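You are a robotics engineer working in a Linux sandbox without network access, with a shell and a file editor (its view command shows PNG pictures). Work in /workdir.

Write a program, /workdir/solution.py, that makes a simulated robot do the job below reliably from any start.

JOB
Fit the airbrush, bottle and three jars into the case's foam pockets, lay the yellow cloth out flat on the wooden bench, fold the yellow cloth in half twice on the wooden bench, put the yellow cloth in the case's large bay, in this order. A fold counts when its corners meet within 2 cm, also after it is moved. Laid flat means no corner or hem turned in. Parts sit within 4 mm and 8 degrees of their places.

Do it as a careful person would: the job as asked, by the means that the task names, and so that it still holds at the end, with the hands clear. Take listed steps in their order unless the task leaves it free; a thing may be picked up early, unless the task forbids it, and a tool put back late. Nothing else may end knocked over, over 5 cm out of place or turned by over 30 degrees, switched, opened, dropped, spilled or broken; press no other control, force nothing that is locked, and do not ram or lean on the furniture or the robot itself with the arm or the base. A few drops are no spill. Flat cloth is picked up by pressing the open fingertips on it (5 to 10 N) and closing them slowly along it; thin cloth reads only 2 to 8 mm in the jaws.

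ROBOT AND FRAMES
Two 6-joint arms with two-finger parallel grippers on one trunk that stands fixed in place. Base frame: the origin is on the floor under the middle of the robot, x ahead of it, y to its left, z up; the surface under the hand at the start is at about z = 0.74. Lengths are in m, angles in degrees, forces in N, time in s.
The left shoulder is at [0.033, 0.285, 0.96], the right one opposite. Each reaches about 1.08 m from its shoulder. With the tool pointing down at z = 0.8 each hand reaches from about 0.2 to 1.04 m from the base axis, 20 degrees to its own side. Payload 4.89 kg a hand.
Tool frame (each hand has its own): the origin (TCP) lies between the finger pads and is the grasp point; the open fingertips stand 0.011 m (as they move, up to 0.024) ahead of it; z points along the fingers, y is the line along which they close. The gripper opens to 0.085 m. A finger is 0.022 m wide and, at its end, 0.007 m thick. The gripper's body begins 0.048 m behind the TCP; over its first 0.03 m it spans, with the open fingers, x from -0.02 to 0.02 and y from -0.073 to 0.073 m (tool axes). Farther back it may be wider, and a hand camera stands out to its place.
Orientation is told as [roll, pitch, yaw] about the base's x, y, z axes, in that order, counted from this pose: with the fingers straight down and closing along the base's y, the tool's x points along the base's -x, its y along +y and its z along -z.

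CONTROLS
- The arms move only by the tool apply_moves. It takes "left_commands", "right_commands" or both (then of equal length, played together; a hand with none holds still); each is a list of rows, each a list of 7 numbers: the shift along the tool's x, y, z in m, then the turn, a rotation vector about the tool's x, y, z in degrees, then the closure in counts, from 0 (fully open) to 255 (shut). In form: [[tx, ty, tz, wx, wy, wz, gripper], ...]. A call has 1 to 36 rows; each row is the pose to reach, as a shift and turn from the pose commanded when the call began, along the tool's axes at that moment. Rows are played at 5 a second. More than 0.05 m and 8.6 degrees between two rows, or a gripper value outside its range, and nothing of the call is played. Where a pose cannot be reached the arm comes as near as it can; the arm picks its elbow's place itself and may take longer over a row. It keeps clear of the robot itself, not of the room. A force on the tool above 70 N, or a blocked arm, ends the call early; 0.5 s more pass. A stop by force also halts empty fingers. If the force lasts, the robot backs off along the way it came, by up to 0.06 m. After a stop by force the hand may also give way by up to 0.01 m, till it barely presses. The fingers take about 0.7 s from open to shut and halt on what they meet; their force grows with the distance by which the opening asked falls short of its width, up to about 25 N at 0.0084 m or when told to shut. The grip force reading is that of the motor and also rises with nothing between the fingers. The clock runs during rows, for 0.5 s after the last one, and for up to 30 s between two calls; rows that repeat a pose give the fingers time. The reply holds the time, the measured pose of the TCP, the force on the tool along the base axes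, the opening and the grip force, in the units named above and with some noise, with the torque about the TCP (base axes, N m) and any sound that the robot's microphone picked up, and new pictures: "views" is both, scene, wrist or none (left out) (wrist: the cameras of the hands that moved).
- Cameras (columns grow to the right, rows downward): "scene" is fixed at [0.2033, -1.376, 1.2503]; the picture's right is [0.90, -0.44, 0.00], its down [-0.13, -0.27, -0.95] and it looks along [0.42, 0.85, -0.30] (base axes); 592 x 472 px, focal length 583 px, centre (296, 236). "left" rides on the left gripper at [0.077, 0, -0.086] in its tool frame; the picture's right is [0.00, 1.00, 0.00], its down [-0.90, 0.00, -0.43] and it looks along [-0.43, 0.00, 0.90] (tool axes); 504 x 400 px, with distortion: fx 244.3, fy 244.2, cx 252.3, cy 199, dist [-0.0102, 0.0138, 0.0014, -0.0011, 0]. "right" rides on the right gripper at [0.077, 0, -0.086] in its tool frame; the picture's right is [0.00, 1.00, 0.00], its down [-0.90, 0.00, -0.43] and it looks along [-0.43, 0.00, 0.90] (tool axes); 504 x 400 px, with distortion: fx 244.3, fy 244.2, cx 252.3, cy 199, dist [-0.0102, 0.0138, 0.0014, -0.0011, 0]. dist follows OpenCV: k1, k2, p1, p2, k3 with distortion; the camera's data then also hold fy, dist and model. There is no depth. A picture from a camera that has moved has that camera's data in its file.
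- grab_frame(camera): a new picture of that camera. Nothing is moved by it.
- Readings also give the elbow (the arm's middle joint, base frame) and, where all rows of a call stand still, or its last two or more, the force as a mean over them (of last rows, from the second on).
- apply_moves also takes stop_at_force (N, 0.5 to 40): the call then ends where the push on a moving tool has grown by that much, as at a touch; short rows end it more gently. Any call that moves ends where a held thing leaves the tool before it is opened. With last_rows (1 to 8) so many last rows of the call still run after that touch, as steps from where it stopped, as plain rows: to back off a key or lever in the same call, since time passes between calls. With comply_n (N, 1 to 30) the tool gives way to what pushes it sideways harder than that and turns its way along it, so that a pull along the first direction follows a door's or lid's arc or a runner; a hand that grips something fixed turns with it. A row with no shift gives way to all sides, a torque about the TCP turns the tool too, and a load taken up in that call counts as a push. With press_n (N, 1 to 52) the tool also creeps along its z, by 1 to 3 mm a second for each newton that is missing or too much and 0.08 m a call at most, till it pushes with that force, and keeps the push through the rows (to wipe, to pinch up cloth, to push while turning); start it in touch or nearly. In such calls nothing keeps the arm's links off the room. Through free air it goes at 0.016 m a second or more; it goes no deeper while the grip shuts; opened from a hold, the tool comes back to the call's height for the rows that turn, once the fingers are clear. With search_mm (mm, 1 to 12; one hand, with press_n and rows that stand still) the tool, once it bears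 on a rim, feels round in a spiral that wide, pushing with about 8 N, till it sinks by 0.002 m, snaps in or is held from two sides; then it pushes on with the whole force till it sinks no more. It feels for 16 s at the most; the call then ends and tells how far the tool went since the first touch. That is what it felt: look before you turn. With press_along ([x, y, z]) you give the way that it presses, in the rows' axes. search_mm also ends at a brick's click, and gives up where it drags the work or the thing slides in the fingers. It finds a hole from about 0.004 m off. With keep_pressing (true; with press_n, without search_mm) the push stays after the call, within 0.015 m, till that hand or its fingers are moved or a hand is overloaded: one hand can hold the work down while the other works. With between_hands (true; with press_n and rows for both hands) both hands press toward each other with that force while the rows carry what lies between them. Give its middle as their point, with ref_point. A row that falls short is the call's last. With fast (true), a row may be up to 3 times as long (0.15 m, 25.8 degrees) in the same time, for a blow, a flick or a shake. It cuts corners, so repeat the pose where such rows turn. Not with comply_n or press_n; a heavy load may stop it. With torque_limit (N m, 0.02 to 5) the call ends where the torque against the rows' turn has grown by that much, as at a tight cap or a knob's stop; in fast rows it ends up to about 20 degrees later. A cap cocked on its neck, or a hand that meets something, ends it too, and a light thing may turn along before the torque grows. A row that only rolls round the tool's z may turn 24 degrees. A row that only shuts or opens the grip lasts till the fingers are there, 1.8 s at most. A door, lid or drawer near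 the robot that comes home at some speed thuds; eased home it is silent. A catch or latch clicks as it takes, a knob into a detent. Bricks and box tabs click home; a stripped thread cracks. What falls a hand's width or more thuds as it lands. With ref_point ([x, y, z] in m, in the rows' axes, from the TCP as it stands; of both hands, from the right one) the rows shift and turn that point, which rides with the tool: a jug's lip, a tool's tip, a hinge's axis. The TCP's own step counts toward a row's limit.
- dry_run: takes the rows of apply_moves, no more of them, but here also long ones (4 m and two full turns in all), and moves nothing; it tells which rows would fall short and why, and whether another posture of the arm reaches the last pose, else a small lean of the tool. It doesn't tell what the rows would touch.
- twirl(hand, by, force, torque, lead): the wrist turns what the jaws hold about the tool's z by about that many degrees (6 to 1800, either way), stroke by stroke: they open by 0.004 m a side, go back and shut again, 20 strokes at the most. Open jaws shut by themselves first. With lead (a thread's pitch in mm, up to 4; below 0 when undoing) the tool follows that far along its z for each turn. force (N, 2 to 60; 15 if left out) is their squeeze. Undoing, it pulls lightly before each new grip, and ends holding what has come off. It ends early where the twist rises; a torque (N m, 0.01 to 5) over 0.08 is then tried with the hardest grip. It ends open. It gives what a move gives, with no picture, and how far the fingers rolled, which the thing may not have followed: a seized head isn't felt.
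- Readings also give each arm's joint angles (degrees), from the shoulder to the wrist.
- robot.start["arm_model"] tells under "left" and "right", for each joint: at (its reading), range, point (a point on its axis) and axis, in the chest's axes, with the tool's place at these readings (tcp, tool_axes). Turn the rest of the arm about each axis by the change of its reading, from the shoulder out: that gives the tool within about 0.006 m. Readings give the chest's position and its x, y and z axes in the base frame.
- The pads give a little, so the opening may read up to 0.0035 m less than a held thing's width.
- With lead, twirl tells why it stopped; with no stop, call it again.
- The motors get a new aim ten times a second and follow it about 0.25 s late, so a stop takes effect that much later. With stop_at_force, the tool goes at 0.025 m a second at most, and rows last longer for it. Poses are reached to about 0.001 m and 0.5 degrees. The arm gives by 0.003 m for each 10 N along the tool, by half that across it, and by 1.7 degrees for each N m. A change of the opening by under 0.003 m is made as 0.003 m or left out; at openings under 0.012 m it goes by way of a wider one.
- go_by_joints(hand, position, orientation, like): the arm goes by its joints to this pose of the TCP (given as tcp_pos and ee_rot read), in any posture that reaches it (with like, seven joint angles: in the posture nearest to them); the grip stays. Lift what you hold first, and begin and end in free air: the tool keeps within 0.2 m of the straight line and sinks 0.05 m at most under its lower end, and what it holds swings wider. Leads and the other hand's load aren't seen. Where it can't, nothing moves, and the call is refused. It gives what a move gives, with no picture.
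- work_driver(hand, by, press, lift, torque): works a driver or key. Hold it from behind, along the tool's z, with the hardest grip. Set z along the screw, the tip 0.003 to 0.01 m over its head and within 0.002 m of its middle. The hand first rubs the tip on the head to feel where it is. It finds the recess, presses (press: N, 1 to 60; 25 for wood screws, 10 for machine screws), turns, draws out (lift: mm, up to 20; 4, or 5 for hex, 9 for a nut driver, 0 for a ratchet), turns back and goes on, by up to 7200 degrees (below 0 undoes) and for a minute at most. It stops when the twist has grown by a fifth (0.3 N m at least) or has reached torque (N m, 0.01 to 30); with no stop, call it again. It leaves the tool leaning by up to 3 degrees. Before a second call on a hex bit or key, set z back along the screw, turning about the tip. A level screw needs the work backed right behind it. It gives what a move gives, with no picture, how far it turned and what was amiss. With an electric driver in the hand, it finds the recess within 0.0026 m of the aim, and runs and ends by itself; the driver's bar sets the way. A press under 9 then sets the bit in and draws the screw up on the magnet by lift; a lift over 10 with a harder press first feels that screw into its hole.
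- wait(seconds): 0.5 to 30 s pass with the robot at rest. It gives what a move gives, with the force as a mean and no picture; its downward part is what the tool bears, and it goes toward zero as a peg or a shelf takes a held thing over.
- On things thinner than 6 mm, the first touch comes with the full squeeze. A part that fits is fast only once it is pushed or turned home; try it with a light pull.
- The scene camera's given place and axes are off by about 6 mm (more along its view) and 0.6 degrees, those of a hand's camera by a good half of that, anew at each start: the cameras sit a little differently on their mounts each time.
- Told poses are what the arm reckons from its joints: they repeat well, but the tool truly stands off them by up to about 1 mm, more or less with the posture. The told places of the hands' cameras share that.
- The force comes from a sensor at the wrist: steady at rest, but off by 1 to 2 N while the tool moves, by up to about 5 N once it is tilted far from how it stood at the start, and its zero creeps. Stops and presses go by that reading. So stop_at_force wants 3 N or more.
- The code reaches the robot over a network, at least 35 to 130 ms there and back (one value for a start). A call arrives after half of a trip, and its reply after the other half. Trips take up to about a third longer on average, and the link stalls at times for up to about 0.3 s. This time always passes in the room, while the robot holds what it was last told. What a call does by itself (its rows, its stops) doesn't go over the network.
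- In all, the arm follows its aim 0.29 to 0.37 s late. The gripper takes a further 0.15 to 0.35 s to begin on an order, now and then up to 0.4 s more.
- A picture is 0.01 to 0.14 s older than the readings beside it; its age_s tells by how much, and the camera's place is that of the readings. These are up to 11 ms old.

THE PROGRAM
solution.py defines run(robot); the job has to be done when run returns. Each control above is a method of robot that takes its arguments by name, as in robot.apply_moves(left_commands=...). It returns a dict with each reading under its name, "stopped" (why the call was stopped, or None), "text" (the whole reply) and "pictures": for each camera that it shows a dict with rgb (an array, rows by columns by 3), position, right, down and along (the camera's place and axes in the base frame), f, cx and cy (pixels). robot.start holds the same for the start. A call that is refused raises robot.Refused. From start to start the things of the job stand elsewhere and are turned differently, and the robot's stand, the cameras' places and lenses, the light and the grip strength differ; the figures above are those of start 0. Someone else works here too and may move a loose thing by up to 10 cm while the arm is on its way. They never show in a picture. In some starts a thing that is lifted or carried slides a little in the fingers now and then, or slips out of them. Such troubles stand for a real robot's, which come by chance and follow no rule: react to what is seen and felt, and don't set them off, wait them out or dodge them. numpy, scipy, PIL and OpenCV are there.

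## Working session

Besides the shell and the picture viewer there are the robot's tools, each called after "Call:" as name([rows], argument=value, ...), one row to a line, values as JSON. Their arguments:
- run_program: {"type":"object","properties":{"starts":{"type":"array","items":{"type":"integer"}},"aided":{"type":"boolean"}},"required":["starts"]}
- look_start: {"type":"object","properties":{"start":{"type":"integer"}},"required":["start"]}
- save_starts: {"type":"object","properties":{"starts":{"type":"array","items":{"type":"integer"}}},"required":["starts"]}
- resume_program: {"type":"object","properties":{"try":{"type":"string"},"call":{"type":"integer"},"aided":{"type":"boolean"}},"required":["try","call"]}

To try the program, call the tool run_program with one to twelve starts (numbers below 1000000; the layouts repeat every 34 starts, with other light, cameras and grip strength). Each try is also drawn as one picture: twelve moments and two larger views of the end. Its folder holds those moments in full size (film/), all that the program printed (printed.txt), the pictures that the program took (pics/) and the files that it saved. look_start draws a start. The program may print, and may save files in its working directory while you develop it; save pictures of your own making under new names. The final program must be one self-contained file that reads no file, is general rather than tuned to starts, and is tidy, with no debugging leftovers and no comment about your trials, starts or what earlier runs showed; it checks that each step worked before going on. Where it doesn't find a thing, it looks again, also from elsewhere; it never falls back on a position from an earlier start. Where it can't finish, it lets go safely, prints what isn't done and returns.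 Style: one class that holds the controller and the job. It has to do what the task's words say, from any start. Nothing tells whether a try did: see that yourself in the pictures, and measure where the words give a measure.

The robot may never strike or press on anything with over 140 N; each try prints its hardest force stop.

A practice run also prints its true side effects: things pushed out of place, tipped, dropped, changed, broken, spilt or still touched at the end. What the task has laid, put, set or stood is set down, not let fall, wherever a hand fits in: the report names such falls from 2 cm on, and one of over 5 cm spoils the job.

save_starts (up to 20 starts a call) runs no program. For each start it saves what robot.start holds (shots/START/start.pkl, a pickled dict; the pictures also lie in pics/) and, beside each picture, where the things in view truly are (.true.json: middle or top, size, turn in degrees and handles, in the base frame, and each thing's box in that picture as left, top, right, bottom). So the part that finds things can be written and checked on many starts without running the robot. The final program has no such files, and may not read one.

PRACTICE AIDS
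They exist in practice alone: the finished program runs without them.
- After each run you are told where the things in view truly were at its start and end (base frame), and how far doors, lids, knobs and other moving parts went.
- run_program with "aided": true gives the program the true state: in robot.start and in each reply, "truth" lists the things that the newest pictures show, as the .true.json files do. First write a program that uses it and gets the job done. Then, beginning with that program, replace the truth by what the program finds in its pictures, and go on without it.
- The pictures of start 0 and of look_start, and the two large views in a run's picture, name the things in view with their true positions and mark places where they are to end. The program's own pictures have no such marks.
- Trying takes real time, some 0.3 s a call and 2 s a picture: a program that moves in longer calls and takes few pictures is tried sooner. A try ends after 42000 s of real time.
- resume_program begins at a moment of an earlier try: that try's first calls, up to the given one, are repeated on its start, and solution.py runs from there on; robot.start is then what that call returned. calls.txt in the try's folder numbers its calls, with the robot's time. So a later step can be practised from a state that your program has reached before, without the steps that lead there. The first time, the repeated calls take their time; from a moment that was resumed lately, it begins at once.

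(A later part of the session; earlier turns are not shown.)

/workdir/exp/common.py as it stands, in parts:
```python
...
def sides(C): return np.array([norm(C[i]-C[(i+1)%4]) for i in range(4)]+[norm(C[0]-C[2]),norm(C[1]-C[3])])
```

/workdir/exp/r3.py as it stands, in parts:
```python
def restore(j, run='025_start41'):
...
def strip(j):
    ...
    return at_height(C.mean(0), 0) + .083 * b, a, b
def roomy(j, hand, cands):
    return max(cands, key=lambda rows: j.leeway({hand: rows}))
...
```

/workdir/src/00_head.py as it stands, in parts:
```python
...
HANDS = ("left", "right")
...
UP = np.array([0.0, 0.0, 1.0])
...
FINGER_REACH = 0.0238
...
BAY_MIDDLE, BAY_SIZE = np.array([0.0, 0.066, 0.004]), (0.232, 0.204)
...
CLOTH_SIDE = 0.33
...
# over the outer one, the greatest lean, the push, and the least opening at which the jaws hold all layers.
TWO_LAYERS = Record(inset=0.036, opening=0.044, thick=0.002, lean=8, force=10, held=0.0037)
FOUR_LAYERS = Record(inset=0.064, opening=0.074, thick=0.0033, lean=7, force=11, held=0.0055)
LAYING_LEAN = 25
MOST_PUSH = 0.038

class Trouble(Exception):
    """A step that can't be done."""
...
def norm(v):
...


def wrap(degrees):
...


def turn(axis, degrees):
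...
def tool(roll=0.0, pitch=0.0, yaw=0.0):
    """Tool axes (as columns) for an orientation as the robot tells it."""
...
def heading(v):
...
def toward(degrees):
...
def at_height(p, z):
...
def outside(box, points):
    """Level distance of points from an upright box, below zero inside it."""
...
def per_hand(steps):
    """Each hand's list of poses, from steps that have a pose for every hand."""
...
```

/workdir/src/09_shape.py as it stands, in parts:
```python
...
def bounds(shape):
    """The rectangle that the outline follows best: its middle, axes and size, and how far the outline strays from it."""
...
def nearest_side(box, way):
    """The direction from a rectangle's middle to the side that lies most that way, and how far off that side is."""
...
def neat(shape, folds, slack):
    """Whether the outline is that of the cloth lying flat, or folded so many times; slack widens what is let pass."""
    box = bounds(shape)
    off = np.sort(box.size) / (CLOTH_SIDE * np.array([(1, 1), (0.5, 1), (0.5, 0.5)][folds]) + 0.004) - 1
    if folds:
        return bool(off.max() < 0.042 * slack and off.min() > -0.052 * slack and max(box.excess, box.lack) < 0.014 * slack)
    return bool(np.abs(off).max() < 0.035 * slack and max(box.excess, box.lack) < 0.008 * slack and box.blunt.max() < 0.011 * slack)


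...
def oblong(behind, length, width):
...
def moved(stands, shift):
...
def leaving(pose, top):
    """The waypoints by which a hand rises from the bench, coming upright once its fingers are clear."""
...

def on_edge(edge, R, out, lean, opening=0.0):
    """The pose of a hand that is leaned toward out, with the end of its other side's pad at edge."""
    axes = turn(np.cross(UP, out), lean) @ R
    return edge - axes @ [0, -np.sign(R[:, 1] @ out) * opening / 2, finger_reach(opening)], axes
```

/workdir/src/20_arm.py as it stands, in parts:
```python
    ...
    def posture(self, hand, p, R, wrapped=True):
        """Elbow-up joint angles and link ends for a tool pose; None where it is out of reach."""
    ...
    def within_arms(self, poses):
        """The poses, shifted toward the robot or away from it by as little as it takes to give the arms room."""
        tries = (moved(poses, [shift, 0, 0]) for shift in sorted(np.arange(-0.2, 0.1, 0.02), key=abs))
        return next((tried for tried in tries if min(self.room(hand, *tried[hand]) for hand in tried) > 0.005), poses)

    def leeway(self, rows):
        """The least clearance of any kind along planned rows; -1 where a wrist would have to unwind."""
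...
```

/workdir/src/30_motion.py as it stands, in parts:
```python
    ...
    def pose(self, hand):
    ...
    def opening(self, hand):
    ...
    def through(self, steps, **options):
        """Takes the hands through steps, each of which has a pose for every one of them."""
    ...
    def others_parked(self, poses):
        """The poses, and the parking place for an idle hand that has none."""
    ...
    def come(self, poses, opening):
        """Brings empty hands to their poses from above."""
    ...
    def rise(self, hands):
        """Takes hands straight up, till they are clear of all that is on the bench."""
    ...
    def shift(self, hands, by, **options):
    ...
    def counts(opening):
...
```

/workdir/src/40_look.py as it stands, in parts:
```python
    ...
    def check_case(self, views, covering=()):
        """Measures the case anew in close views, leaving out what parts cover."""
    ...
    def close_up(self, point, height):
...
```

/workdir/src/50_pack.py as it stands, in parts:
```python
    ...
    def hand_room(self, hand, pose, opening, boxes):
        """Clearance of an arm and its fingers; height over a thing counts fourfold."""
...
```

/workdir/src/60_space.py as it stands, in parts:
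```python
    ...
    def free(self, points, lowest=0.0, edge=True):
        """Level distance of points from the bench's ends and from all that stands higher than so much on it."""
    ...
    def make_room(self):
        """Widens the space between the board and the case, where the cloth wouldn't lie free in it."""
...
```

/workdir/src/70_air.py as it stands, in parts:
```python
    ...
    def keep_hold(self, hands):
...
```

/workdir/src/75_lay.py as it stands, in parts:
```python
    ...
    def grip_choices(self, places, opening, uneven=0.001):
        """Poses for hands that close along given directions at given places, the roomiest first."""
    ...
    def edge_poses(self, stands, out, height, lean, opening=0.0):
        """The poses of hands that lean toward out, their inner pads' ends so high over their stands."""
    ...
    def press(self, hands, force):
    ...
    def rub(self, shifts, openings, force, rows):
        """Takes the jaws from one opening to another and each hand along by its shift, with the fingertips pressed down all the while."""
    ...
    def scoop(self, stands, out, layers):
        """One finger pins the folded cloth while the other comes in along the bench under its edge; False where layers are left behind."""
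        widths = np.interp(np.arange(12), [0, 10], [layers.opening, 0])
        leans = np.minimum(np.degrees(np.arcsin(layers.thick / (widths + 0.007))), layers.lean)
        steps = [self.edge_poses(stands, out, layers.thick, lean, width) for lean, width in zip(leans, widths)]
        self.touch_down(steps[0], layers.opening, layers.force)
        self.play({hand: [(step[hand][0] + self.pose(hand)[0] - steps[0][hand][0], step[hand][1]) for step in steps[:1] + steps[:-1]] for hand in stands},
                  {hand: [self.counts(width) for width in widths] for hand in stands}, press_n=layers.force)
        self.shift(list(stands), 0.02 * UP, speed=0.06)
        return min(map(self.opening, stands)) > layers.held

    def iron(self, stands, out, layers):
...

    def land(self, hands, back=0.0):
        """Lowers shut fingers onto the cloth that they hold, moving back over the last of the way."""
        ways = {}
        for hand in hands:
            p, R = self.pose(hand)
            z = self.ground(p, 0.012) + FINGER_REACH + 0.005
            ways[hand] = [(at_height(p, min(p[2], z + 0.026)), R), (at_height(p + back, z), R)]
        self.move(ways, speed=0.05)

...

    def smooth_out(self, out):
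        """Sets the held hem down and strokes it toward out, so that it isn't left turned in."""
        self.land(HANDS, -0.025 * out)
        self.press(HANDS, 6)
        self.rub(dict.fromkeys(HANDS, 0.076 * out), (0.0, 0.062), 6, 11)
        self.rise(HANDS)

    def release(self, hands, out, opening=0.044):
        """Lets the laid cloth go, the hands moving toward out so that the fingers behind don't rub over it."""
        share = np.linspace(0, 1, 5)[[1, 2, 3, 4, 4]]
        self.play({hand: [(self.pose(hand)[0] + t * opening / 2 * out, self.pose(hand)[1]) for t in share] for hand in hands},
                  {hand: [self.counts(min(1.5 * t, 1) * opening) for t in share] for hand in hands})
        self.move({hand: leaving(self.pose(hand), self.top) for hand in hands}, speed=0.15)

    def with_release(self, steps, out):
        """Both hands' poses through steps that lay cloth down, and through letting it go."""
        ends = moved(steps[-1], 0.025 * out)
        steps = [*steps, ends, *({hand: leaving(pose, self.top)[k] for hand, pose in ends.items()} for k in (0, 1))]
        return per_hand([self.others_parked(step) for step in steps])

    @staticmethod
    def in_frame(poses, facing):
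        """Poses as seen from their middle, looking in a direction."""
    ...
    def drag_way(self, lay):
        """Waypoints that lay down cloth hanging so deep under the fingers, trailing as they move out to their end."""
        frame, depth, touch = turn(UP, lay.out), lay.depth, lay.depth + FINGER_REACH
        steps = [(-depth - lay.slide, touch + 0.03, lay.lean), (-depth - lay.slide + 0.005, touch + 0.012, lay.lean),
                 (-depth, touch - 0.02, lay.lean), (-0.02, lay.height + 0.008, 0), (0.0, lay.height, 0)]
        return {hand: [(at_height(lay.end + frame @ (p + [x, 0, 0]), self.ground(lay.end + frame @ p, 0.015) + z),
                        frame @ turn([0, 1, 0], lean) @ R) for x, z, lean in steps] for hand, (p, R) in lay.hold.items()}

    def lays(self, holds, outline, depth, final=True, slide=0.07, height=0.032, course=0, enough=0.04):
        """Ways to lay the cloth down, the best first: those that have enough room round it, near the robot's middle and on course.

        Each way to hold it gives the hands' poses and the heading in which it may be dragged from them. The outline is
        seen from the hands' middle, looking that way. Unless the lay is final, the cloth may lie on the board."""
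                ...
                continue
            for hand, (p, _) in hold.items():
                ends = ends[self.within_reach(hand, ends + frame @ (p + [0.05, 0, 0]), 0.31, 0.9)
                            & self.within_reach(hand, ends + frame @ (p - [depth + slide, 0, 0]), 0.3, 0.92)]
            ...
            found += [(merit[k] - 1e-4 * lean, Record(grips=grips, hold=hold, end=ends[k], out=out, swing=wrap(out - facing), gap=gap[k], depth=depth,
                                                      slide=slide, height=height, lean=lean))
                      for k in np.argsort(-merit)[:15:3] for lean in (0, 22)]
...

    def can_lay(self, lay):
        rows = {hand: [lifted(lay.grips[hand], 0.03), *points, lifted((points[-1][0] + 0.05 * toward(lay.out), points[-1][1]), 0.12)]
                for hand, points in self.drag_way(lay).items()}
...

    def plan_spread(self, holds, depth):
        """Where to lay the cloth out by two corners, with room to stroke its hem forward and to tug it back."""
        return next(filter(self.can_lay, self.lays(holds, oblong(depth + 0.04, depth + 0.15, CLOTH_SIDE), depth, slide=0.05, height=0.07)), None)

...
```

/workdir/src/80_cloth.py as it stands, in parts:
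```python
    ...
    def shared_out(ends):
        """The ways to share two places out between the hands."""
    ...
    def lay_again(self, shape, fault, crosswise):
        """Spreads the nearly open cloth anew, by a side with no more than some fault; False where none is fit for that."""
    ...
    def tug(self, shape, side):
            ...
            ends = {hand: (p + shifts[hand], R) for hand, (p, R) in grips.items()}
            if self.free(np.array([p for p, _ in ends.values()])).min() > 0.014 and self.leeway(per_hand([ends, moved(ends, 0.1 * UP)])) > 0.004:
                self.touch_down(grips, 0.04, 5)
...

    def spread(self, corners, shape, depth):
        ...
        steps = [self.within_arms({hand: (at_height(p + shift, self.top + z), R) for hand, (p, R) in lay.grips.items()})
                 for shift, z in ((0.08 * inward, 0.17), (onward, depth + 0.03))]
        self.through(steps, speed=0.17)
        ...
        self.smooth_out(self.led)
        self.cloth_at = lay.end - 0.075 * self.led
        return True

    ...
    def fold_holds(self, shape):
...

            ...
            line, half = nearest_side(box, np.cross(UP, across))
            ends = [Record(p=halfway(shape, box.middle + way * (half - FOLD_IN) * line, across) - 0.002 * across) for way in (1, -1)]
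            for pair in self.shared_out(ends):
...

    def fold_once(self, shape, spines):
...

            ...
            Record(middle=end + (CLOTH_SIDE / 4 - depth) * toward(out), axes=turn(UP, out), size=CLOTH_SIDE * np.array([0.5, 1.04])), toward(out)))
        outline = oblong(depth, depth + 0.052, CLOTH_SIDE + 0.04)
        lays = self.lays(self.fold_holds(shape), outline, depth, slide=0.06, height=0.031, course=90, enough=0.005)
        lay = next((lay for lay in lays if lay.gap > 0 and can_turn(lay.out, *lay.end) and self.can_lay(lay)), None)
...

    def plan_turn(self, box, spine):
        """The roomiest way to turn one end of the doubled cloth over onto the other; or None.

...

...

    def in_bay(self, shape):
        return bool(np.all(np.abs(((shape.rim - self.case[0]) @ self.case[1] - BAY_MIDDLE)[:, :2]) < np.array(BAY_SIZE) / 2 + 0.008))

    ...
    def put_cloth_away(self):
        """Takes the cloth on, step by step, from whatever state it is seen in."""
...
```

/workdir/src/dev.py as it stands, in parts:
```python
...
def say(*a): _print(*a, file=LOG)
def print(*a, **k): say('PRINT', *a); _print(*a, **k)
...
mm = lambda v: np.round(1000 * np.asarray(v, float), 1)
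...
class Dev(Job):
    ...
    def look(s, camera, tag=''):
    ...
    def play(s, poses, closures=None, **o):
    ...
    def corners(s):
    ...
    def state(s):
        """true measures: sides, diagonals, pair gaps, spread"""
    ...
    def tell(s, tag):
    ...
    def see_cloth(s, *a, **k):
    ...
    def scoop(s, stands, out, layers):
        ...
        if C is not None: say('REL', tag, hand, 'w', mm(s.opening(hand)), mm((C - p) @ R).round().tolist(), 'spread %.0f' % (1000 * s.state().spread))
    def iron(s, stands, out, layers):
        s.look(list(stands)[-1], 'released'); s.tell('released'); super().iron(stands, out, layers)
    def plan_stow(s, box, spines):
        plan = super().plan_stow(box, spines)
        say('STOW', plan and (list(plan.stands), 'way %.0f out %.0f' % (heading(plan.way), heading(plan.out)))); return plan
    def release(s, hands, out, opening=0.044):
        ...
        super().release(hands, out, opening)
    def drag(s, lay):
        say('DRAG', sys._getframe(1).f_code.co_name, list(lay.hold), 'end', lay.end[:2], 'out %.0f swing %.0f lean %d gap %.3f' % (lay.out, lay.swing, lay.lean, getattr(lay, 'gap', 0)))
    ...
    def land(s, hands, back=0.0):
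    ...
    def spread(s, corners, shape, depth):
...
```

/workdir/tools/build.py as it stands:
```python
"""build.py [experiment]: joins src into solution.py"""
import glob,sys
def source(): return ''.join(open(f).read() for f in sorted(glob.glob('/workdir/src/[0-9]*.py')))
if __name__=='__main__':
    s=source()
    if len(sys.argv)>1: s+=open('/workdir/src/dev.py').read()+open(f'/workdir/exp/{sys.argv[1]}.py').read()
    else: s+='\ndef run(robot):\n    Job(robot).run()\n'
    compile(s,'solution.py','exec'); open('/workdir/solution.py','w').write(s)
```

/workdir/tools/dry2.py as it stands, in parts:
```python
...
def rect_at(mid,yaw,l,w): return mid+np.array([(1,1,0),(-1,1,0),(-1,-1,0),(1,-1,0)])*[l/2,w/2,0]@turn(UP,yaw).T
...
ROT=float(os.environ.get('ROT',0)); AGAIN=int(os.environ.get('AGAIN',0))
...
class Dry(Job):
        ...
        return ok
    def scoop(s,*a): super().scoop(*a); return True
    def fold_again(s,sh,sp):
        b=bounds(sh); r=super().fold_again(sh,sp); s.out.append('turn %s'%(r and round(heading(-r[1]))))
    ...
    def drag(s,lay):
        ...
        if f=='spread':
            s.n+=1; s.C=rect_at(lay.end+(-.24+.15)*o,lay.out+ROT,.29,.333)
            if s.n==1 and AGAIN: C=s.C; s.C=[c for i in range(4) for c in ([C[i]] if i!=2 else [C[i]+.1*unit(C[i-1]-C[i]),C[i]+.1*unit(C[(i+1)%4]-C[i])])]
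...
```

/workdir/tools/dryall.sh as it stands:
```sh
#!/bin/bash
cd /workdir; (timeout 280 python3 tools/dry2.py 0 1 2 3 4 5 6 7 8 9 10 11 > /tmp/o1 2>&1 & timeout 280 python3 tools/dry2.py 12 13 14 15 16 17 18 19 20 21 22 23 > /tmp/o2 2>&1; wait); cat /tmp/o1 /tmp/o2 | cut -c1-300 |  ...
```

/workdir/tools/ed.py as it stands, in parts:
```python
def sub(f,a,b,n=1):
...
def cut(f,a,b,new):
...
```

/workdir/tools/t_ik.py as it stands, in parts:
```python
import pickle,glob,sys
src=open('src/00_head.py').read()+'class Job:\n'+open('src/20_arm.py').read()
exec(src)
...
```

```bash
cd /workdir; cat tools/ed.py; cp -r src /tmp/src_025; cat > /tmp/e1.py <<'E'
exec(open('/workdir/tools/ed.py').read())
sub('src/00_head.py', "lean=8, force=10, held=0.0037)", "lean=8, force=10, held=0.003)")
sub('src/00_head.py', "force=11, held=0.0055)\nLAYING_LEAN = 25\n", "force=11, held=0.0057)\nTURNING_LEAN, PAT_OPENING = 40, 0.066\n")
cut('src/75_lay.py', "        return min(map(self.opening, stands)) > layers.held\n", "    def land(self", '''        return all(layers.held < self.opening(hand) < 0.016 for hand in stands)

    def unscoop(self, stands, out, layers):
        """Sets scooped cloth down; the inner finger pins it while the other draws out from under its edge."""
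        wide = layers.opening - 0.004
        self.through([self.edge_poses(stands, out, 0.008, 0)], speed=0.05)
        self.press(stands, 4)
        self.rub(dict.fromkeys(stands, wide / 2 * out), (0.0, wide), 4, 6)
        self.rise(stands)

    def pat(self, place, out, slide):
        """Presses the curled edge of folded cloth flat, with open jaws that slide toward out as they come down on it."""
        hands = sorted(HANDS, key=lambda hand: norm(self.pose(hand)[0] - place))
        for grips in [grips for hand in hands for grips in self.grip_choices({hand: (place, np.cross(UP, out))}, PAT_OPENING, 0.009)][:1]:
            self.come(moved(grips, 0.035 * UP - slide * out), PAT_OPENING)
            self.through([moved(grips, 0.025 * UP - slide * out), moved(grips, 0.007 * UP)], speed=0.04)
            self.press(grips, 6)
            self.rise(grips)

''')
cut('src/75_lay.py', "    def with_release(self", "    @staticmethod\n    def in_frame", '''    def with_leaving(self, steps):
        """Both hands' poses through steps that lay cloth down, and through rising from it."""
        steps = [*steps, *({hand: leaving(pose, self.top)[k] for hand, pose in steps[-1].items()} for k in (0, 1))]
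        return per_hand([self.others_parked(step) for step in steps])

''')
cut('src/80_cloth.py', "    def plan_turn(self", "    def in_bay(self", '''    def can_scoop(self, edge, out):
        """Whether there is bare bench for a finger outside an edge."""
        return self.free(edge + 0.016 * out + np.outer([0.011, -0.011], np.cross(UP, out))).min() > 0.002

    def plan_turn(self, box, spine):
        """The roomiest way to turn one end of the doubled cloth over onto the other, such that it can be stowed then; or None.

        The jaws open while they still lean, and draw out level over the far end, so that they don't drag the cloth along."""
        (spine, half_width), found = nearest_side(box, spine), []
        widths = [0.008, 0.016] + [0.024] * 11
        for side, hand in itertools.product((1, -1), HANDS):
            way, half = nearest_side(box, side * np.cross(UP, spine))
            radius = half - TWO_LAYERS.inset - 0.004
            for stands in self.stands({hand: box.middle + (TWO_LAYERS.inset - half) * way}, -way, TWO_LAYERS.opening):
                arc = [self.edge_poses(moved(stands, radius * (1 - np.cos(t)) * way), way, 0.011 + 0.6 * radius * np.sin(t),
                                       np.interp(t, [0, np.pi], [-TWO_LAYERS.lean, TURNING_LEAN])) for t in np.linspace(0, np.pi, 7)]
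                off = [self.edge_poses(moved(stands, (2 * radius + 0.075 * t) * way), -way, 0.011, np.interp(t, [0, 0.8], [-TURNING_LEAN, 0]), width)
                       for t, width in zip(np.clip(np.arange(-4, 9) / 8, 0, 1), widths)]
                tall = [thing for thing in self.boxes.values() if thing.top > self.top + 0.01]
                room = min(self.leeway(self.with_leaving(arc + off[4::4])), *(self.hand_room(hand, step[hand], widths[-1], tall) for step in off[4::2]))
                if room > 0.003 and self.can_scoop(box.middle - half * way, -way):
                    folded = Record(middle=box.middle + half / 2 * way, axes=turn(UP, heading(way)), size=np.array([half, 2 * half_width]))
                    found.append((room, Record(stands=stands, way=way, arc=arc[1:], off=off, widths=widths, folded=folded,
                                               curl=box.middle + (half - 0.008) * way + (0.047 - half_width) * spine)))
        return next((plan for _, plan in sorted(found, key=lambda entry: -entry[0]) if self.plan_stow(plan.folded, [spine, -plan.way])), None)

    def fold_again(self, shape, spines):
        """Scoops up one end of the doubled cloth, turns it over onto the other, and pats it flat."""
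        plan = self.plan_turn(bounds(shape), spines[0])
        if plan is None:
            return None
        if not self.scoop(plan.stands, -plan.way, TWO_LAYERS):
            self.unscoop(plan.stands, -plan.way, TWO_LAYERS)
            return spines
        self.through(plan.arc, speed=0.13)
        self.play(per_hand(plan.off), {hand: [self.counts(width) for width in plan.widths] for hand in plan.stands})
        self.pat(plan.curl, plan.way, 0.025)
        self.cloth_at = at_height(plan.folded.middle, self.top)
        return spines + [-plan.way]

    def plan_stow(self, box, spines):
        """The way to take the folded cloth by its hems and lay it trailing into the bay that turns it least; or None."""
        (way, half), (aside, half_width) = (nearest_side(box, -spine) for spine in spines)
        across, depth = (half_width - 0.047) * aside, 2 * half - FOUR_LAYERS.inset
        bay = self.case[0] + self.case[1] @ BAY_MIDDLE
        line = np.linspace(box.middle, bay, 20)
        high = max(thing.top for thing in self.boxes.values() if outside(thing, line).min() < 0.14) - self.top + depth + 0.04
        up = [(-0.3 * depth, 0.7 * depth), (-0.7 * depth, depth), (-0.7 * depth, high)]
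        down = [(-depth - 0.085, high), (-depth - 0.085, depth + 0.035), (-depth - 0.05, depth + 0.005), (-depth, depth - 0.012), (0.006, 0.034)]
        found = []
        for hand, half_turn in itertools.product(HANDS, (0, 180)):
            swing = wrap(heading(self.case[1][:, 0]) + half_turn - heading(way))
            frame = turn(UP, swing)
            end, out = bay + frame @ ((BAY_SIZE[0] / 2 - 0.023 - FOUR_LAYERS.inset) * way + across - 0.005 * aside), frame @ way
            for stands in self.stands({hand: box.middle + (half - FOUR_LAYERS.inset) * way + across}, way, FOUR_LAYERS.opening):
                ends = {hand: (end, frame @ stands[hand][1])}
                peel = [self.edge_poses(moved(stands, x * way), way, z, 0) for x, z in up]
                lay = [{hand: on_edge(end + x * out + z * UP, ends[hand][1], out, 0)} for x, z in down]
                room = self.leeway(self.with_leaving(peel + lay + [self.edge_poses(ends, out, 0.004, 0, FOUR_LAYERS.opening)]))
                if room > 0.003 and self.can_scoop(box.middle + half * way + across, way):
                    found.append((abs(swing) - 2000 * min(room, 0.012), Record(stands=stands, way=way, peel=peel, lay=lay, ends=ends, out=out, frame=frame)))
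        return min(found, key=lambda entry: entry[0], default=(0, None))[1]

    def stow(self, shape, spines):
        """Scoops the folded cloth up, lays it into the bay, and pats it flat."""
        if not self.check_case(self.close_up(self.case[0], self.top + 0.2)):
            self.cloth_at = None
            raise Trouble("the case isn't where it was")
        plan = self.plan_stow(bounds(shape), spines)
        if plan is None:
            return None
        if not self.scoop(plan.stands, plan.way, FOUR_LAYERS):
            self.unscoop(plan.stands, plan.way, FOUR_LAYERS)
            return spines
        self.through(plan.peel, speed=0.12)
        self.keep_hold(plan.stands)
        self.through(plan.lay[:2], speed=0.13, turn_speed=30)
        self.cloth_at = self.case[0] + self.case[1] @ BAY_MIDDLE
        self.through(plan.lay[2:], speed=0.1)
        self.unscoop(plan.ends, plan.out, FOUR_LAYERS)
        for end, _ in plan.ends.values():
            self.pat(end + 0.038 * plan.out, plan.out, 0.004)
        return [plan.frame @ spine for spine in spines]

''')
sub('src/80_cloth.py', "across) - 0.002 * across)", "across) - 0.0046 * across)")
sub('src/80_cloth.py', "oblong(depth, depth + 0.052, CLOTH_SIDE + 0.04)", "oblong(depth + 0.025, depth + 0.077, CLOTH_SIDE + 0.04)")
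sub('src/80_cloth.py', "slide=0.06, height=0.031,", "slide=0.06, sag=0.0, height=0.031,")
sub('src/09_shape.py', "off.min() > -0.052", "off.min() > -0.058")
sub('src/75_lay.py', "lay.depth, lay.depth + FINGER_REACH", "lay.depth, lay.depth + lay.sag + FINGER_REACH")
sub('src/75_lay.py', "final=True, slide=0.07, height", "final=True, slide=0.07, sag=0.022, height")
sub('src/75_lay.py', "slide=slide, height=height", "slide=slide, sag=sag, height=height")
sub('src/75_lay.py', "depth, slide=0.05, height=0.07)", "depth, height=0.07)")
sub('src/80_cloth.py', "(onward, depth + 0.03))", "(onward, depth + 0.05))")
cut('src/dev.py', "    def iron(s,", "    def plan_stow(s", '''    def pat(s, place, out, slide):
        h = min(HANDS, key=lambda hand: norm(s.pose(hand)[0] - place)); s.rise(HANDS); s.look(h, 'released'); s.tell('released'); super().pat(place, out, slide)
''')
cut('src/dev.py', "        say('STOW', plan and", "    def drag(s, lay)", '''        if sys._getframe(1).f_code.co_name == 'stow': say('STOW', plan and (list(plan.stands), 'way %.0f out %.0f' % (heading(plan.way), heading(plan.out))))
        return plan
''')
E
timeout 20 python3 /tmp/e1.py; python3 tools/names.py; grep -n "leaving\|release(" src/*.py | cut -c1-150
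```

```text
def sub(f,a,b,n=1):
    f='/workdir/src/'+f if '/' not in f else f
    s=open(f).read(); assert s.count(a)>=1,(f,a); open(f,'w').write(s.replace(a,b,n))
def cut(f,a,b,new):
    f='/workdir/src/'+f if '/' not in f else f
    s=open(f).read(); i=s.index(a); k=s.index(b,i) if b else len(s); open(f,'w').write(s[:i]+new+s[k:])
unused pat
unused REAR
unused PIN
unused study
unused roomy
2539 lines, longest 362
src/09_shape.py:148:def leaving(pose, top):
src/40_look.py:62:        """Measures the case anew in close views, leaving out what parts cover."""
src/75_lay.py:109:    def release(self, hands, out, opening=0.044):
src/75_lay.py:114:        self.move({hand: leaving(self.pose(hand), self.top) for hand in hands}, speed=0.15)
src/75_lay.py:116:    def with_leaving(self, steps):
src/75_lay.py:118:        steps = [*steps, *({hand: leaving(pose, self.top)[k] for hand, pose in steps[-1].items()} for k in (0, 1))]
src/80_cloth.py:33:        self.release([hand], toward(lay.out))
src/80_cloth.py:150:        self.release(HANDS, toward(lay.out))
src/80_cloth.py:172:                room = min(self.leeway(self.with_leaving(arc + off[4::4])), *(self.hand_room(hand, step[hand], widths[-1], tall) f
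src/80_cloth.py:211:                room = self.leeway(self.with_leaving(peel + lay + [self.edge_poses(ends, out, 0.004, 0, FOUR_LAYERS.opening)]))
```

```bash
cd /workdir; cat > /tmp/e2.py <<'E'
exec(open('/workdir/tools/ed.py').read())
cut('09_shape.py', "def leaving(pose, top):", "def on_edge(", "")
cut('75_lay.py', "    def smooth_out(self", "    @staticmethod\n    def in_frame", '''    def smooth_out(self, out):
        """Sets the held hem down so that it isn't turned in, draws out the slack behind it, and strokes it flat."""
        self.land(HANDS, -0.025 * out)
        self.shift(HANDS, 0.055 * out, speed=0.08)
        self.press(HANDS, 6)
        self.rub(dict.fromkeys(HANDS, 0.04 * out), (0.0, 0.062), 6, 9)
        self.rise(HANDS)

    def release(self, hands, out):
        """Lets the laid cloth go, the hands moving toward out so that the fingers behind don't rub over it."""
        share, opening = np.linspace(0, 1, 5)[[1, 2, 3, 4, 4]], 0.044
        self.play({hand: [(self.pose(hand)[0] + t * opening / 2 * out, self.pose(hand)[1]) for t in share] for hand in hands},
                  {hand: [self.counts(min(1.5 * t, 1) * opening) for t in share] for hand in hands})
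        self.rise(hands)

    def leeway_through(self, steps):
        """The least clearance through steps that end on the bench and through rising from there, with an idle hand parked."""
        return self.leeway(per_hand([self.others_parked(step) for step in [*steps, moved(steps[-1], 0.13 * UP)]]))

''')
sub('80_cloth.py', "self.leeway(self.with_leaving(arc + off[4::4]))", "self.leeway_through(arc + off[4::4])")
sub('80_cloth.py', "self.leeway(self.with_leaving(peel + lay + [self.edge_poses(ends, out, 0.004, 0, FOUR_LAYERS.opening)]))", "self.leeway_through(peel + lay + [self.edge_poses(ends, out, 0.004, 0, FOUR_LAYERS.opening)])")
sub('80_cloth.py', "self.leeway(per_hand([ends, moved(ends, 0.1 * UP)])) > 0.004", "self.leeway_through([ends]) > 0.004")
sub('75_lay.py', "oblong(depth + 0.04, depth + 0.15, CLOTH_SIDE)", "oblong(depth + 0.02, depth + 0.13, CLOTH_SIDE)")
sub('80_cloth.py', "self.cloth_at = lay.end - 0.075 * self.led", "self.cloth_at = lay.end - 0.07 * self.led")
sub('tools/dry2.py', "s.C=rect_at(lay.end+(-.24+.15)*o,lay.out+ROT,.29,.333)", "s.C=rect_at(lay.end+(-.07)*o,lay.out+ROT,.333,.333)")
sub('tools/dry2.py', "    def scoop(s,*a): super().scoop(*a); return True", "    def scoop(s,*a): super().scoop(*a); return True\n    def pat(s,*a): n=s.reading['clock']; super().pat(*a); s.out.append('pat' if s.reading['clock']>n else 'NOPAT')")
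E
timeout 20 python3 /tmp/e2.py; python3 tools/build.py; python3 tools/names.py; bash tools/dryall.sh
```

```text
2272 lines, longest 160
0 226 cpu 8 open2:10/10 42 | spre2:-180/-62L 20 | fold2:-90/0 8 | pat | turn -180 | pat | stow ('r', 69, 0) []
1 259 cpu 8 Pb | Pc | open2:10/10 44 | spre2:-180/-62L 12 | fold2:-90/0 20 | pat | turn 0 | pat | stow ('l', -85, 0) [('move/take_tip/find_diagonal', -0.004), ('move/through/spread', -1.0), ('move/carry_to/spread', -1.0)]
2 230 cpu 8 open2:0/0 63 | spre2:-180/-52 15 | fold2:-90/0 15 | pat | turn 0 | pat | stow ('l', -86, -180) []
3 237 cpu 8 Pb | open2:-10/-10 42 | spre2:-180/-42 15 | fold2:-90/0 13 | pat | turn 0 | pat | stow ('r', 76, -180) []
4 224 cpu 8 open2:-10/-10 47 | spre2:-180/-42L 32 | fold2:-90/0 20 | pat | turn 0 | pat | stow ('r', 86, -180) []
5 257 cpu 8 Pb | Pc | open2:-180/0 42 | spre2:-20/32 14 | fold2:-90/-70 13 | pat | turn -180 | pat | stow ('r', -65, -180) []
6 226 cpu 8 open2:0/0 41 | spre2:-180/-52L 1 | fold2:-90/0 12 | pat | turn -180 | pat | stow ('r', 87, 0) []
7 244 cpu 8 Pb | open2:-180/0L 42 | spre2:-10/42 8 | fold2:-90/10 12 | pat | turn -180 | pat | stow ('r', 85, 0) []
8 254 cpu 8 Pb | Pc | open2:-10/-10 58 | spre2:-180/-42 -5 | fold2:-90/0 8 | pat | turn 0 | pat | stow ('l', -79, 0) [('move/take_tip/find_diagonal', 0.001)]
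9 257 cpu 9 Pb | Pc | open2:20/20 39 | spre2:-180/-72L 11 | fold2:-90/0 14 | pat | turn 0 | pat | stow ('l', 89, -180) [('move/through/spread', -1.0), ('move/carry_to/spread', -1.0)]
10 257 cpu 8 Pb | open2:0/0 40 | spre2:-180/-52L -17 | tug1/106 | free -4 | fold2:-90/0 14 | pat | turn -180 | pat | stow ('r', 78, 0) []
11 250 cpu 9 Pb | Pc | open2:0/0 45 | spre2:-180/52L 17 | fold2:-90/0 22 | pat | turn 0 | pat | stow ('r', -75, -180) []
12 228 cpu 8 open2:0/0 46 | spre2:-180/-52L 3 | fold2:90/0 15 | pat | turn -180 | pat | stow ('r', -68, 0) []
13 227 cpu 8 open2:0/0 55 | spre2:170/-62L 26 | fold2:-90/10 14 | pat | turn -180 | pat | stow ('r', -16, -180) []
14 240 cpu 9 Pb | open2:-180/0 43 | spre2:0/52 17 | fold2:-90/0 14 | pat | turn -180 | pat | stow ('r', -71, -180) []
15 226 cpu 8 open2:-10/-10 57 | spre2:-180/-42L 43 | fold2:-90/0 17 | pat | turn 0 | pat | stow ('r', 3, -180) []
16 240 cpu 8 Pb | open2:0/0 40 | spre2:-180/-52L -9 | fold2:-90/0 9 | pat | turn -180 | pat | stow ('r', 87, 0) []
17 226 cpu 8 open2:-10/-10 41 | spre2:-180/-42L 27 | fold2:-90/0 9 | pat | turn 0 | pat | stow ('r', -75, -180) []
18 256 cpu 8 Pb | Pc | open2:0/0 41 | spre2:-180/-52L 11 | fold2:-90/0 10 | pat | turn 0 | pat | stow ('r', -82, -180) []
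19 227 cpu 10 open2:-180/0 41 | spre2:0/52 27 | fold2:90/0 14 | pat | turn -180 | pat | stow ('r', 83, -180) []
20 241 cpu 8 Pb | open2:-180/0 42 | spre2:0/52 14 | fold2:-90/0 12 | pat | turn -180 | pat | stow ('r', -77, -180) []
21 301 cpu 9 Pb | Pc | open2:-10/-10 46 | spre2:170/-52L -4 | tug0 | tug0 | spre2:-20/-10 8 | fold2:-90/-70 11 | pat | turn 0 | pat | stow ('l', -80, 0) []
22 228 cpu 8 open2:-10/-10 57 | spre2:-180/-42L 19 | fold2:-90/0 10 | pat | turn -180 | pat | stow ('r', 81, 0) []
23 243 cpu 9 Pb | open2:-80/-80 45 | spre2:-180/28L 21 | fold2:-90/0 9 | pat | turn -180 | pat | stow ('r', 88, 0) []
```

```bash
cd /workdir; cat > /tmp/d.py <<'E'
import sys; sys.argv=['x']
exec(open('/workdir/tools/dry2.py').read())
class D2(Dry):
    def play(s,poses,closures=None,**o):
        if s.leeway(poses)<-.5:
            print(sys._getframe(2).f_code.co_name)
            for k in range(0,len(poses['left']),3):
                print('  ',[(poses[h][k][0].round(3).tolist(), round(heading(-poses[h][k][1][:,0])), (lambda q:q and q.joints.round().tolist())(s.posture(h,*poses[h][k])), round(s.room(h,*poses[h][k],margin=2),3)) for h in poses])
        return super().play(poses,closures,**o)
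for n in (1,9):
    j=D2(n); j.make_room(); j.put_cloth_away()
print(j.arms['left'].limits)
E
timeout 100 python3 /tmp/d.py | cut -c1-230
```

```text
through
   [([0.507, 0.237, 0.803], -35, [6.0, 19.0, 126.0, 144.0, 90.0, -28.0], 0.095), ([0.733, 0.073, 0.781], 104, [27.0, 59.0, 54.0, 113.0, 90.0, -77.0], 0.07)]
   [([0.515, 0.266, 0.85], -32, [2.0, 12.0, 124.0, 136.0, 90.0, -29.0], 0.142), ([0.741, 0.102, 0.838], 125, [28.0, 60.0, 44.0, 104.0, 90.0, -96.0], 0.122)]
   [([0.522, 0.295, 0.897], -29, [-1.0, 7.0, 121.0, 128.0, 90.0, -30.0], 0.185), ([0.748, 0.13, 0.894], 146, [30.0, 63.0, 29.0, 92.0, 90.0, -116.0], 0.18)]
   [([0.565, 0.304, 0.964], -28, [-2.0, 7.0, 110.0, 117.0, 90.0, -30.0], 0.201), ([0.791, 0.14, 0.964], 152, None, -1.0)]
   [([0.622, 0.305, 1.039], -28, [-2.0, 11.0, 94.0, 104.0, 90.0, -30.0], 0.199), ([0.848, 0.141, 1.039], 152, None, -1.0)]
   [([0.654, 0.306, 1.08], -28, [-2.0, 14.0, 84.0, 97.0, 90.0, -30.0], 0.198), ([0.88, 0.142, 1.08], 152, None, -1.0)]
carry_to
   [([0.662, 0.309, 1.081], -31, [-2.0, 15.0, 83.0, 98.0, 91.0, -33.0], 0.199), ([0.879, 0.134, 1.081], 149, None, -1.0)]
   [([0.719, 0.324, 1.089], -50, [-2.0, 19.0, 77.0, 102.0, 95.0, -52.0], 0.2), ([0.87, 0.09, 1.089], 130, None, -1.0)]
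   [([0.783, 0.327, 1.097], -68, [-2.0, 25.0, 71.0, 109.0, 95.0, -70.0], 0.198), ([0.853, 0.058, 1.097], 112, None, -1.0)]
   [([0.851, 0.317, 1.104], -86, [-2.0, 31.0, 63.0, 115.0, 90.0, -88.0], 0.193), ([0.833, 0.039, 1.104], 94, [24.0, 52.0, 26.0, 98.0, 97.0, -71.0], 0.257)]
through
   [([0.5, 0.192, 0.803], -25, [12.0, 20.0, 124.0, 144.0, 90.0, -13.0], 0.095), ([0.751, 0.069, 0.781], 114, [26.0, 61.0, 51.0, 111.0, 90.0, -87.0], 0.063)]
   [([0.502, 0.223, 0.85], -22, [8.0, 13.0, 123.0, 136.0, 90.0, -14.0], 0.142), ([0.753, 0.1, 0.838], 135, [28.0, 61.0, 41.0, 102.0, 90.0, -107.0], 0.121)]
   [([0.504, 0.253, 0.897], -19, [4.0, 6.0, 122.0, 128.0, 90.0, -15.0], 0.189), ([0.755, 0.131, 0.894], 156, [30.0, 65.0, 26.0, 91.0, 90.0, -126.0], 0.182)]
   [([0.545, 0.267, 0.964], -18, [2.0, 6.0, 111.0, 117.0, 90.0, -16.0], 0.223), ([0.796, 0.145, 0.964], 162, None, -1.0)]
   [([0.602, 0.274, 1.039], -18, [1.0, 9.0, 96.0, 105.0, 90.0, -17.0], 0.221), ([0.853, 0.151, 1.039], 162, None, -1.0)]
   [([0.633, 0.278, 1.08], -18, [1.0, 12.0, 86.0, 98.0, 90.0, -18.0], 0.219), ([0.884, 0.155, 1.08], 162, None, -1.0)]
carry_to
   [([0.64, 0.282, 1.081], -21, [1.0, 12.0, 85.0, 98.0, 91.0, -21.0], 0.219), ([0.884, 0.147, 1.081], 159, None, -1.0)]
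   [([0.689, 0.305, 1.087], -39, [0.0, 17.0, 80.0, 101.0, 95.0, -39.0], 0.215), ([0.879, 0.104, 1.087], 141, None, -1.0)]
   [([0.746, 0.319, 1.094], -57, [-1.0, 21.0, 75.0, 106.0, 96.0, -58.0], 0.209), ([0.866, 0.069, 1.094], 123, None, -1.0)]
   [([0.809, 0.322, 1.1], -74, [-1.0, 27.0, 69.0, 112.0, 94.0, -76.0], 0.2), ([0.847, 0.046, 1.1], 106, [23.0, 62.0, 7.0, 86.0, 92.0, -83.0], -1.0)]
   [([0.863, 0.314, 1.105], -89, [-2.0, 32.0, 62.0, 116.0, 89.0, -91.0], 0.18), ([0.83, 0.037, 1.105], 91, [24.0, 50.0, 30.0, 100.0, 99.0, -68.0], 0.212)]
[[-170.  170.]
 [ -95.  112.]
 [   2.  164.]
 [ -66.  273.]
 [-170.  170.]
 [-175.  175.]]
```

```bash
cd /workdir; cat > /tmp/d.py <<'E'
import sys; sys.argv=['x']
exec(open('/workdir/tools/dry2.py').read())
j=Dry(1)
for x in np.arange(.6,.9,.04):
    q=j.posture('right',np.array([x,.142,1.08]),tool(yaw=152)); q2=j.posture('left',np.array([x-.226,.306,1.08]),tool(yaw=-28))
    print(round(x,2), q and q.joints.round(), round(j.room('right',np.array([x,.142,1.08]),tool(yaw=152)),3), q2 and q2.joints.round(), round(j.room('left',np.array([x-.226,.306,1.08]),tool(yaw=-28)),3))
for z in (.78,.9,1.0,1.05,1.1,1.15):
    print(z,[max(r for r in np.arange(.5,1,.005) if j.room('right',j.arms['right'].base*[1,1,0]+[r*.9,r*.436,z],R)>0).round(3) for R in (tool(yaw=90),turn([-.436,.9,0],-22)@tool(yaw=90))],[min(r for r in np.arange(.1,1,.005) if j.room('right',j.arms['right'].base*[1,1,0]+[r*.9,r*.436,z],R)>0).round(3) for R in (tool(yaw=90),)])
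E
timeout 100 python3 /tmp/d.py | cut -c1-230
```

```text
0.6 [  36.   41.   43.   84.   90. -116.] 0.347 [ -4. -26. 119.  93.  90. -32.] 0.202
0.64 [  35.   47.   32.   79.   90. -117.] 0.331 [ -3. -20. 115.  96.  90. -31.] 0.201
0.68 [  33.   57.   13.   70.   90. -119.] -1.0 [ -3. -14. 111.  97.  90. -31.] 0.2
0.72 None -1.0 [ -3.  -8. 107.  99.  90. -31.] 0.2
0.76 None -1.0 [ -2.  -2. 102.  99.  90. -30.] 0.199
0.8 None -1.0 [ -2.   3.  96.  99.  90. -30.] 0.199
0.84 None -1.0 [ -2.   8.  90.  99.  90. -30.] 0.199
0.88 None -1.0 [ -2.  14.  84.  97.  90. -30.] 0.199
0.78 [np.float64(0.915), np.float64(0.995)] [np.float64(0.27)]
0.9 [np.float64(0.9), np.float64(0.99)] [np.float64(0.215)]
1.0 [np.float64(0.87), np.float64(0.97)] [np.float64(0.215)]
1.05 [np.float64(0.85), np.float64(0.955)] [np.float64(0.215)]
1.1 [np.float64(0.825), np.float64(0.935)] [np.float64(0.215)]
1.15 [np.float64(0.795), np.float64(0.91)] [np.float64(0.215)]
```

```bash
cd /workdir; cat > /tmp/e3.py <<'E'
exec(open('/workdir/tools/ed.py').read())
sub('20_arm.py', "np.arange(-0.2, 0.1, 0.02)", "np.arange(-0.34, 0.14, 0.02)")
E
python3 /tmp/e3.py; python3 tools/build.py; AGAIN=1 T=40 bash tools/dryall.sh | sed 's/ | pat//g; s/open2:[^|]*| //' | cut -c1-250
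```

```text
0 267 cpu 9 spre2:-180/-62L 20 | tug0 | spre2:-10/80 27 | fold2:-90/-80 8 | turn -180 | stow ('r', 69, 0) [('move/rise/smooth_out', -1.0), ('move/hurry/travel', -1.0)]
1 300 cpu 9 Pb | Pc | spre2:-180/-62L 12 | tug0 | spre2:0/90 13 | fold2:-90/0 20 | turn 0 | stow ('l', -85, 0) [('move/take_tip/find_diagonal', -0.004)]
2 270 cpu 10 spre2:-180/-52 15 | tug0 | spre2:-30/60 31 | fold2:-90/30 30 | turn 0 | stow ('l', -86, -180) [('move/rise/smooth_out', -1.0), ('move/hurry/travel', -1.0)]
3 278 cpu 10 Pb | spre2:-180/-42 15 | tug0 | spre2:-10/80 31 | fold2:-90/-80 5 | turn 0 | stow ('r', 76, -180) []
4 264 cpu 9 spre2:-180/-42L 32 | tug0 | spre2:0/90 36 | fold2:-90/0 20 | turn 0 | stow ('r', 86, -180) [('move/rise/smooth_out', -1.0)]
5 295 cpu 9 Pb | Pc | spre2:-20/32 14 | tug0 | spre2:-10/10 23 | fold2:-90/10 13 | turn -180 | stow ('r', -65, -180) []
6 265 cpu 8 spre2:-180/-52L 1 | tug0 | spre2:0/90 48 | fold2:-90/0 12 | turn -180 | stow ('r', 87, 0) []
7 282 cpu 10 Pb | spre2:-10/42 8 | tug0 | spre2:0/10 22 | fold2:-90/0 12 | turn -180 | stow ('r', 85, 0) []
8 294 cpu 9 Pb | Pc | spre2:-180/-42 -5 | tug0 | spre2:-20/70 10 | fold2:-90/-70 8 | turn 0 | stow ('l', -79, 0) [('move/take_tip/find_diagonal', 0.001), ('move/rise/smooth_out', -1.0)]
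9 298 cpu 9 Pb | Pc | spre2:-180/-72L 11 | tug0 | spre2:-10/80 14 | fold2:-90/10 14 | turn 0 | stow ('l', 89, -180) []
10 280 cpu 9 Pb | spre2:-180/-52L -17 | tug0 | spre2:0/90 29 | fold2:-90/0 14 | turn -180 | stow ('r', 78, 0) []
11 290 cpu 9 Pb | Pc | spre2:-180/52L 17 | tug0 | spre2:-20/70 28 | fold2:-90/-70 22 | turn 0 | stow ('r', -75, -180) [('move/rise/smooth_out', -1.0), ('move/hurry/travel', -1.0)]
12 266 cpu 9 spre2:-180/-52L 3 | tug0 | spre2:0/90 48 | fold2:90/0 15 | turn -180 | stow ('r', -68, 0) []
13 243 cpu 8 spre2:170/-62L 26 | tug1/62 | free 7 | fold2:-90/10 14 | turn -180 | stow ('r', -16, -180) []
14 279 cpu 10 Pb | spre2:0/52 17 | tug0 | spre2:-180/90 16 | fold2:-90/0 14 | turn -180 | stow ('r', -71, -180) []
15 265 cpu 9 spre2:-180/-42L 43 | tug0 | spre2:0/90 44 | fold2:-90/0 17 | turn 0 | stow ('r', 3, -180) []
16 279 cpu 9 Pb | spre2:-180/-52L -9 | tug0 | spre2:0/90 20 | fold2:-90/0 9 | turn -180 | stow ('r', 87, 0) []
17 257 cpu 9 spre2:-180/-42L 27 | tug1/67 | free -30 | tug1/114 | free 10 | fold2:-90/-0 9 | turn 0 | stow ('r', -75, -180) []
18 296 cpu 8 Pb | Pc | spre2:-180/-52L 11 | tug0 | spre2:0/90 33 | fold2:-90/0 10 | turn 0 | stow ('r', -82, -180) []
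19 266 cpu 11 spre2:0/52 27 | tug0 | spre2:-180/90 27 | fold2:90/0 14 | turn -180 | stow ('r', 83, -180) [('move/carry_to/drag', -1.0)]
20 280 cpu 9 Pb | spre2:0/52 14 | tug0 | spre2:-180/90L 3 | fold2:-90/0 12 | turn -180 | stow ('r', -77, -180) []
21 320 cpu 9 Pb | Pc | spre2:170/-52L -4 | tug0 | spre2:150/-110L 3 | tug1/102 | free -1 | fold2:-90/-60 11 | turn 0 | stow ('l', -80, 0) []
22 270 cpu 11 spre2:-180/-42L 19 | tug0 | spre2:-10/80 32 | fold2:90/-80 7 | turn 0 | stow ('l', 81, -180) []
23 283 cpu 10 Pb | spre2:-180/28L 21 | tug0 | spre2:0/90 21 | fold2:-90/0 9 | turn -180 | stow ('r', 88, 0) []
```

```bash
cd /workdir; cat > /tmp/e3.py <<'E'
exec(open('/workdir/tools/ed.py').read())
sub('75_lay.py', "(p + [0.05, 0, 0]), 0.31, 0.9)", "(p + [0.07, 0, 0]), 0.31, 0.9)")
sub('75_lay.py', "points[-1][0] + 0.05 * toward(lay.out), points[-1][1]), 0.12)", "points[-1][0] + 0.07 * toward(lay.out), points[-1][1]), 0.12)")
E
python3 /tmp/e3.py; python3 tools/build.py; AGAIN=1 T=40 bash tools/dryall.sh | sed 's/ | pat//g; s/open2:[^|]*| //; s/ | turn.*stow//' | cut -c1-200; ROT=8 T=40 bash tools/dryall.sh | sed 's/ | pat//g; s/open2:[^|]*| //' | grep -v "\[\]$"| cut -c1-200
```

```text
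0 267 cpu 9 spre2:-180/-62L 20 | tug0 | spre2:-10/80 25 | fold2:-90/-80 8 ('r', 69, 0) []
1 300 cpu 9 Pb | Pc | spre2:-180/-62L 12 | tug0 | spre2:0/90 13 | fold2:-90/0 20 ('l', -85, 0) [('move/take_tip/find_diagonal', -0.004)]
2 283 cpu 9 Pb | spre2:-180/-52 27 | tug0 | spre2:-10/80 30 | fold2:-90/10 15 ('l', -86, -180) []
3 280 cpu 9 Pb | spre2:-180/-72 15 | tug0 | spre2:-10/80 31 | fold2:-90/-80 5 ('r', 76, -180) []
4 264 cpu 9 spre2:-180/-42L 32 | tug0 | spre2:0/90 35 | fold2:-90/0 20 ('r', 86, -180) []
5 295 cpu 9 Pb | Pc | spre2:-20/32 3 | tug0 | spre2:-10/10 23 | fold2:-90/10 13 ('r', -65, -180) []
6 265 cpu 8 spre2:-180/-52L 1 | tug0 | spre2:0/90 48 | fold2:-90/0 12 ('r', 87, 0) []
7 282 cpu 10 Pb | spre2:-10/42 3 | tug0 | spre2:0/10 21 | fold2:-90/0 12 ('r', 85, 0) []
8 294 cpu 9 Pb | Pc | spre2:-180/-42L -11 | tug0 | spre2:-20/70 5 | fold2:-90/-70 8 ('l', -79, 0) [('move/take_tip/find_diagonal', 0.001)]
9 299 cpu 10 Pb | Pc | spre2:-20/62 16 | tug0 | spre2:0/20 11 | fold2:-90/0 14 ('l', 89, -180) []
10 280 cpu 9 Pb | spre2:-180/-52L -17 | tug0 | spre2:0/90 29 | fold2:-90/0 14 ('r', 78, 0) []
11 292 cpu 9 Pb | Pc | spre2:-180/32L 17 | tug0 | spre2:-10/80 25 | fold2:-90/-80 22 ('r', -75, -180) []
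12 268 cpu 9 spre2:-180/-52L 3 | tug0 | spre2:0/90 48 | fold2:90/0 15 ('r', -68, 0) []
13 243 cpu 8 spre2:170/-62L 26 | tug1/62 | free 7 | fold2:-90/10 14 ('r', -16, -180) []
14 279 cpu 10 Pb | spre2:0/52 17 | tug0 | spre2:-180/90 16 | fold2:-90/0 14 ('r', -71, -180) []
15 265 cpu 9 spre2:-180/-42L 43 | tug0 | spre2:0/90 44 | fold2:-90/0 17 ('r', 3, -180) []
16 279 cpu 9 Pb | spre2:-180/-52L -9 | tug0 | spre2:0/90 20 | fold2:-90/0 9 ('r', 87, 0) []
17 256 cpu 8 spre2:-180/-42L 27 | tug1/67 | free -30 | tug1/114 | free 10 | fold2:-90/-0 9 ('r', -75, -180) []
18 296 cpu 9 Pb | Pc | spre2:-180/-52L 11 | tug0 | spre2:0/90 33 | fold2:-90/0 10 ('r', -82, -180) []
19 266 cpu 11 spre2:0/52 27 | tug0 | spre2:-180/90 27 | fold2:90/0 14 ('r', 83, -180) [('move/carry_to/drag', -1.0)]
20 281 cpu 9 Pb | spre2:0/52 13 | tug0 | spre2:-180/90L 3 | fold2:-90/0 15 ('r', -77, -180) []
21 320 cpu 9 Pb | Pc | spre2:170/-52L -4 | tug0 | spre2:150/-110L 3 | tug1/102 | free -1 | fold2:-90/-60 11 ('l', -80, 0) []
22 270 cpu 11 spre2:-180/-42L 19 | tug0 | spre2:-10/80 32 | fold2:90/-80 7 ('l', 81, -180) []
23 283 cpu 10 Pb | spre2:-180/28L 21 | tug0 | spre2:0/90 21 | fold2:-90/0 9 ('r', 88, 0) []
1 260 cpu 8 Pb | Pc | spre2:-180/-62L 12 | fold2:-90/-8 20 | turn 0 | stow ('l', -85, 0) [('move/take_tip/find_diagonal', -0.004)]
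  !! TimeoutError('too long') ['flatten', 'lay_again', '<genexpr>', 'spread', 'plan_spread', 'lays']
8 843 cpu 39 Pb | Pc | spre2:-180/-42L -11 | tug0 | tug0 | open2:-10/-10 40 | spre2:-180/-42L -11 | tug0 | tug0 | open2:-10/-10 40 | spre2:-180/-42L -11 | tug0 | tug0 | open2:-10/-10 40 | spre2:-180/-
```

```bash
cd /workdir; python3 - <<'E'
s=open('exp/r3.py').read()
head=s[:s.index('def roomy')]
open('exp/r4.py','w').write(head+'''def seen(j, tag, folds=0):
    sh = j.see_cloth(.3 if folds == 2 else .41); b = bounds(sh); t = j.state()
    print(tag, '#%d %.2f' % (len(j.log) - 1, sh.area / CLOTH_SIDE ** 2), mm(b.size).round(), 'ex %.0f lack %.0f blunt %.0f' % (1000 * b.excess, 1000 * b.lack, 1000 * b.blunt.max()), neat(sh, folds, 1), mm(t.sides).round(), mm(t.diag).round(), 'free %.0f' % (1000 * j.free(sh.rim).min()))
    return sh
_drag = Dev.drag
def drag(s, lay): s.lay = lay; _drag(s, lay)
Dev.drag = drag
def where(j):
    print('  at', mm((j.corners() - j.lay.end) @ turn(UP, j.lay.out)).round().astype(int).tolist(), j.lay.out, j.lay.lean)
def unfold(j):
    S, a, b = strip(j); sh = seen(j, 'strip'); side = max(sides(sh), key=lambda x: x.inward @ b)
    print(any(j.spread(c, sh, .27) for c in j.shared_out(side.ends))); sh = seen(j, 'unfolded'); where(j); return sh
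def relay(j, sh, cross=False):
    print(j.lay_again(sh, .1, cross)); sh = seen(j, 'relaid'); where(j); return sh
def finish(j):
    S, a, b = strip(j); sp = j.fold_again(seen(j, 'strip', 1), [b]); sh = seen(j, 'folded', 2); print('spread', mm(j.state().spread))
    j.stow(sh, sp); sh = seen(j, 'stowed', 2); print('spread', mm(j.state().spread), j.in_bay(sh), mm((bounds(sh).middle - j.case[0]) @ j.case[1] - BAY_MIDDLE))
def experiment(j):
    q = open('/workdir/exp/queue.txt').read().strip().split('\\n'); open('/workdir/exp/queue.txt', 'w').write('\\n'.join(q[1:]))
    j.limit = 2500; restore(j); print(q[0]); j.look('left', 'start'); exec(q[0], globals(), dict(j=j)); print('real', round(time.time() - j.t0))
''')
E
printf 'finish(j)\nrelay(j, relay(j, unfold(j)))\n' > exp/queue.txt; python3 tools/build.py r4
```

```text
(no output)
```

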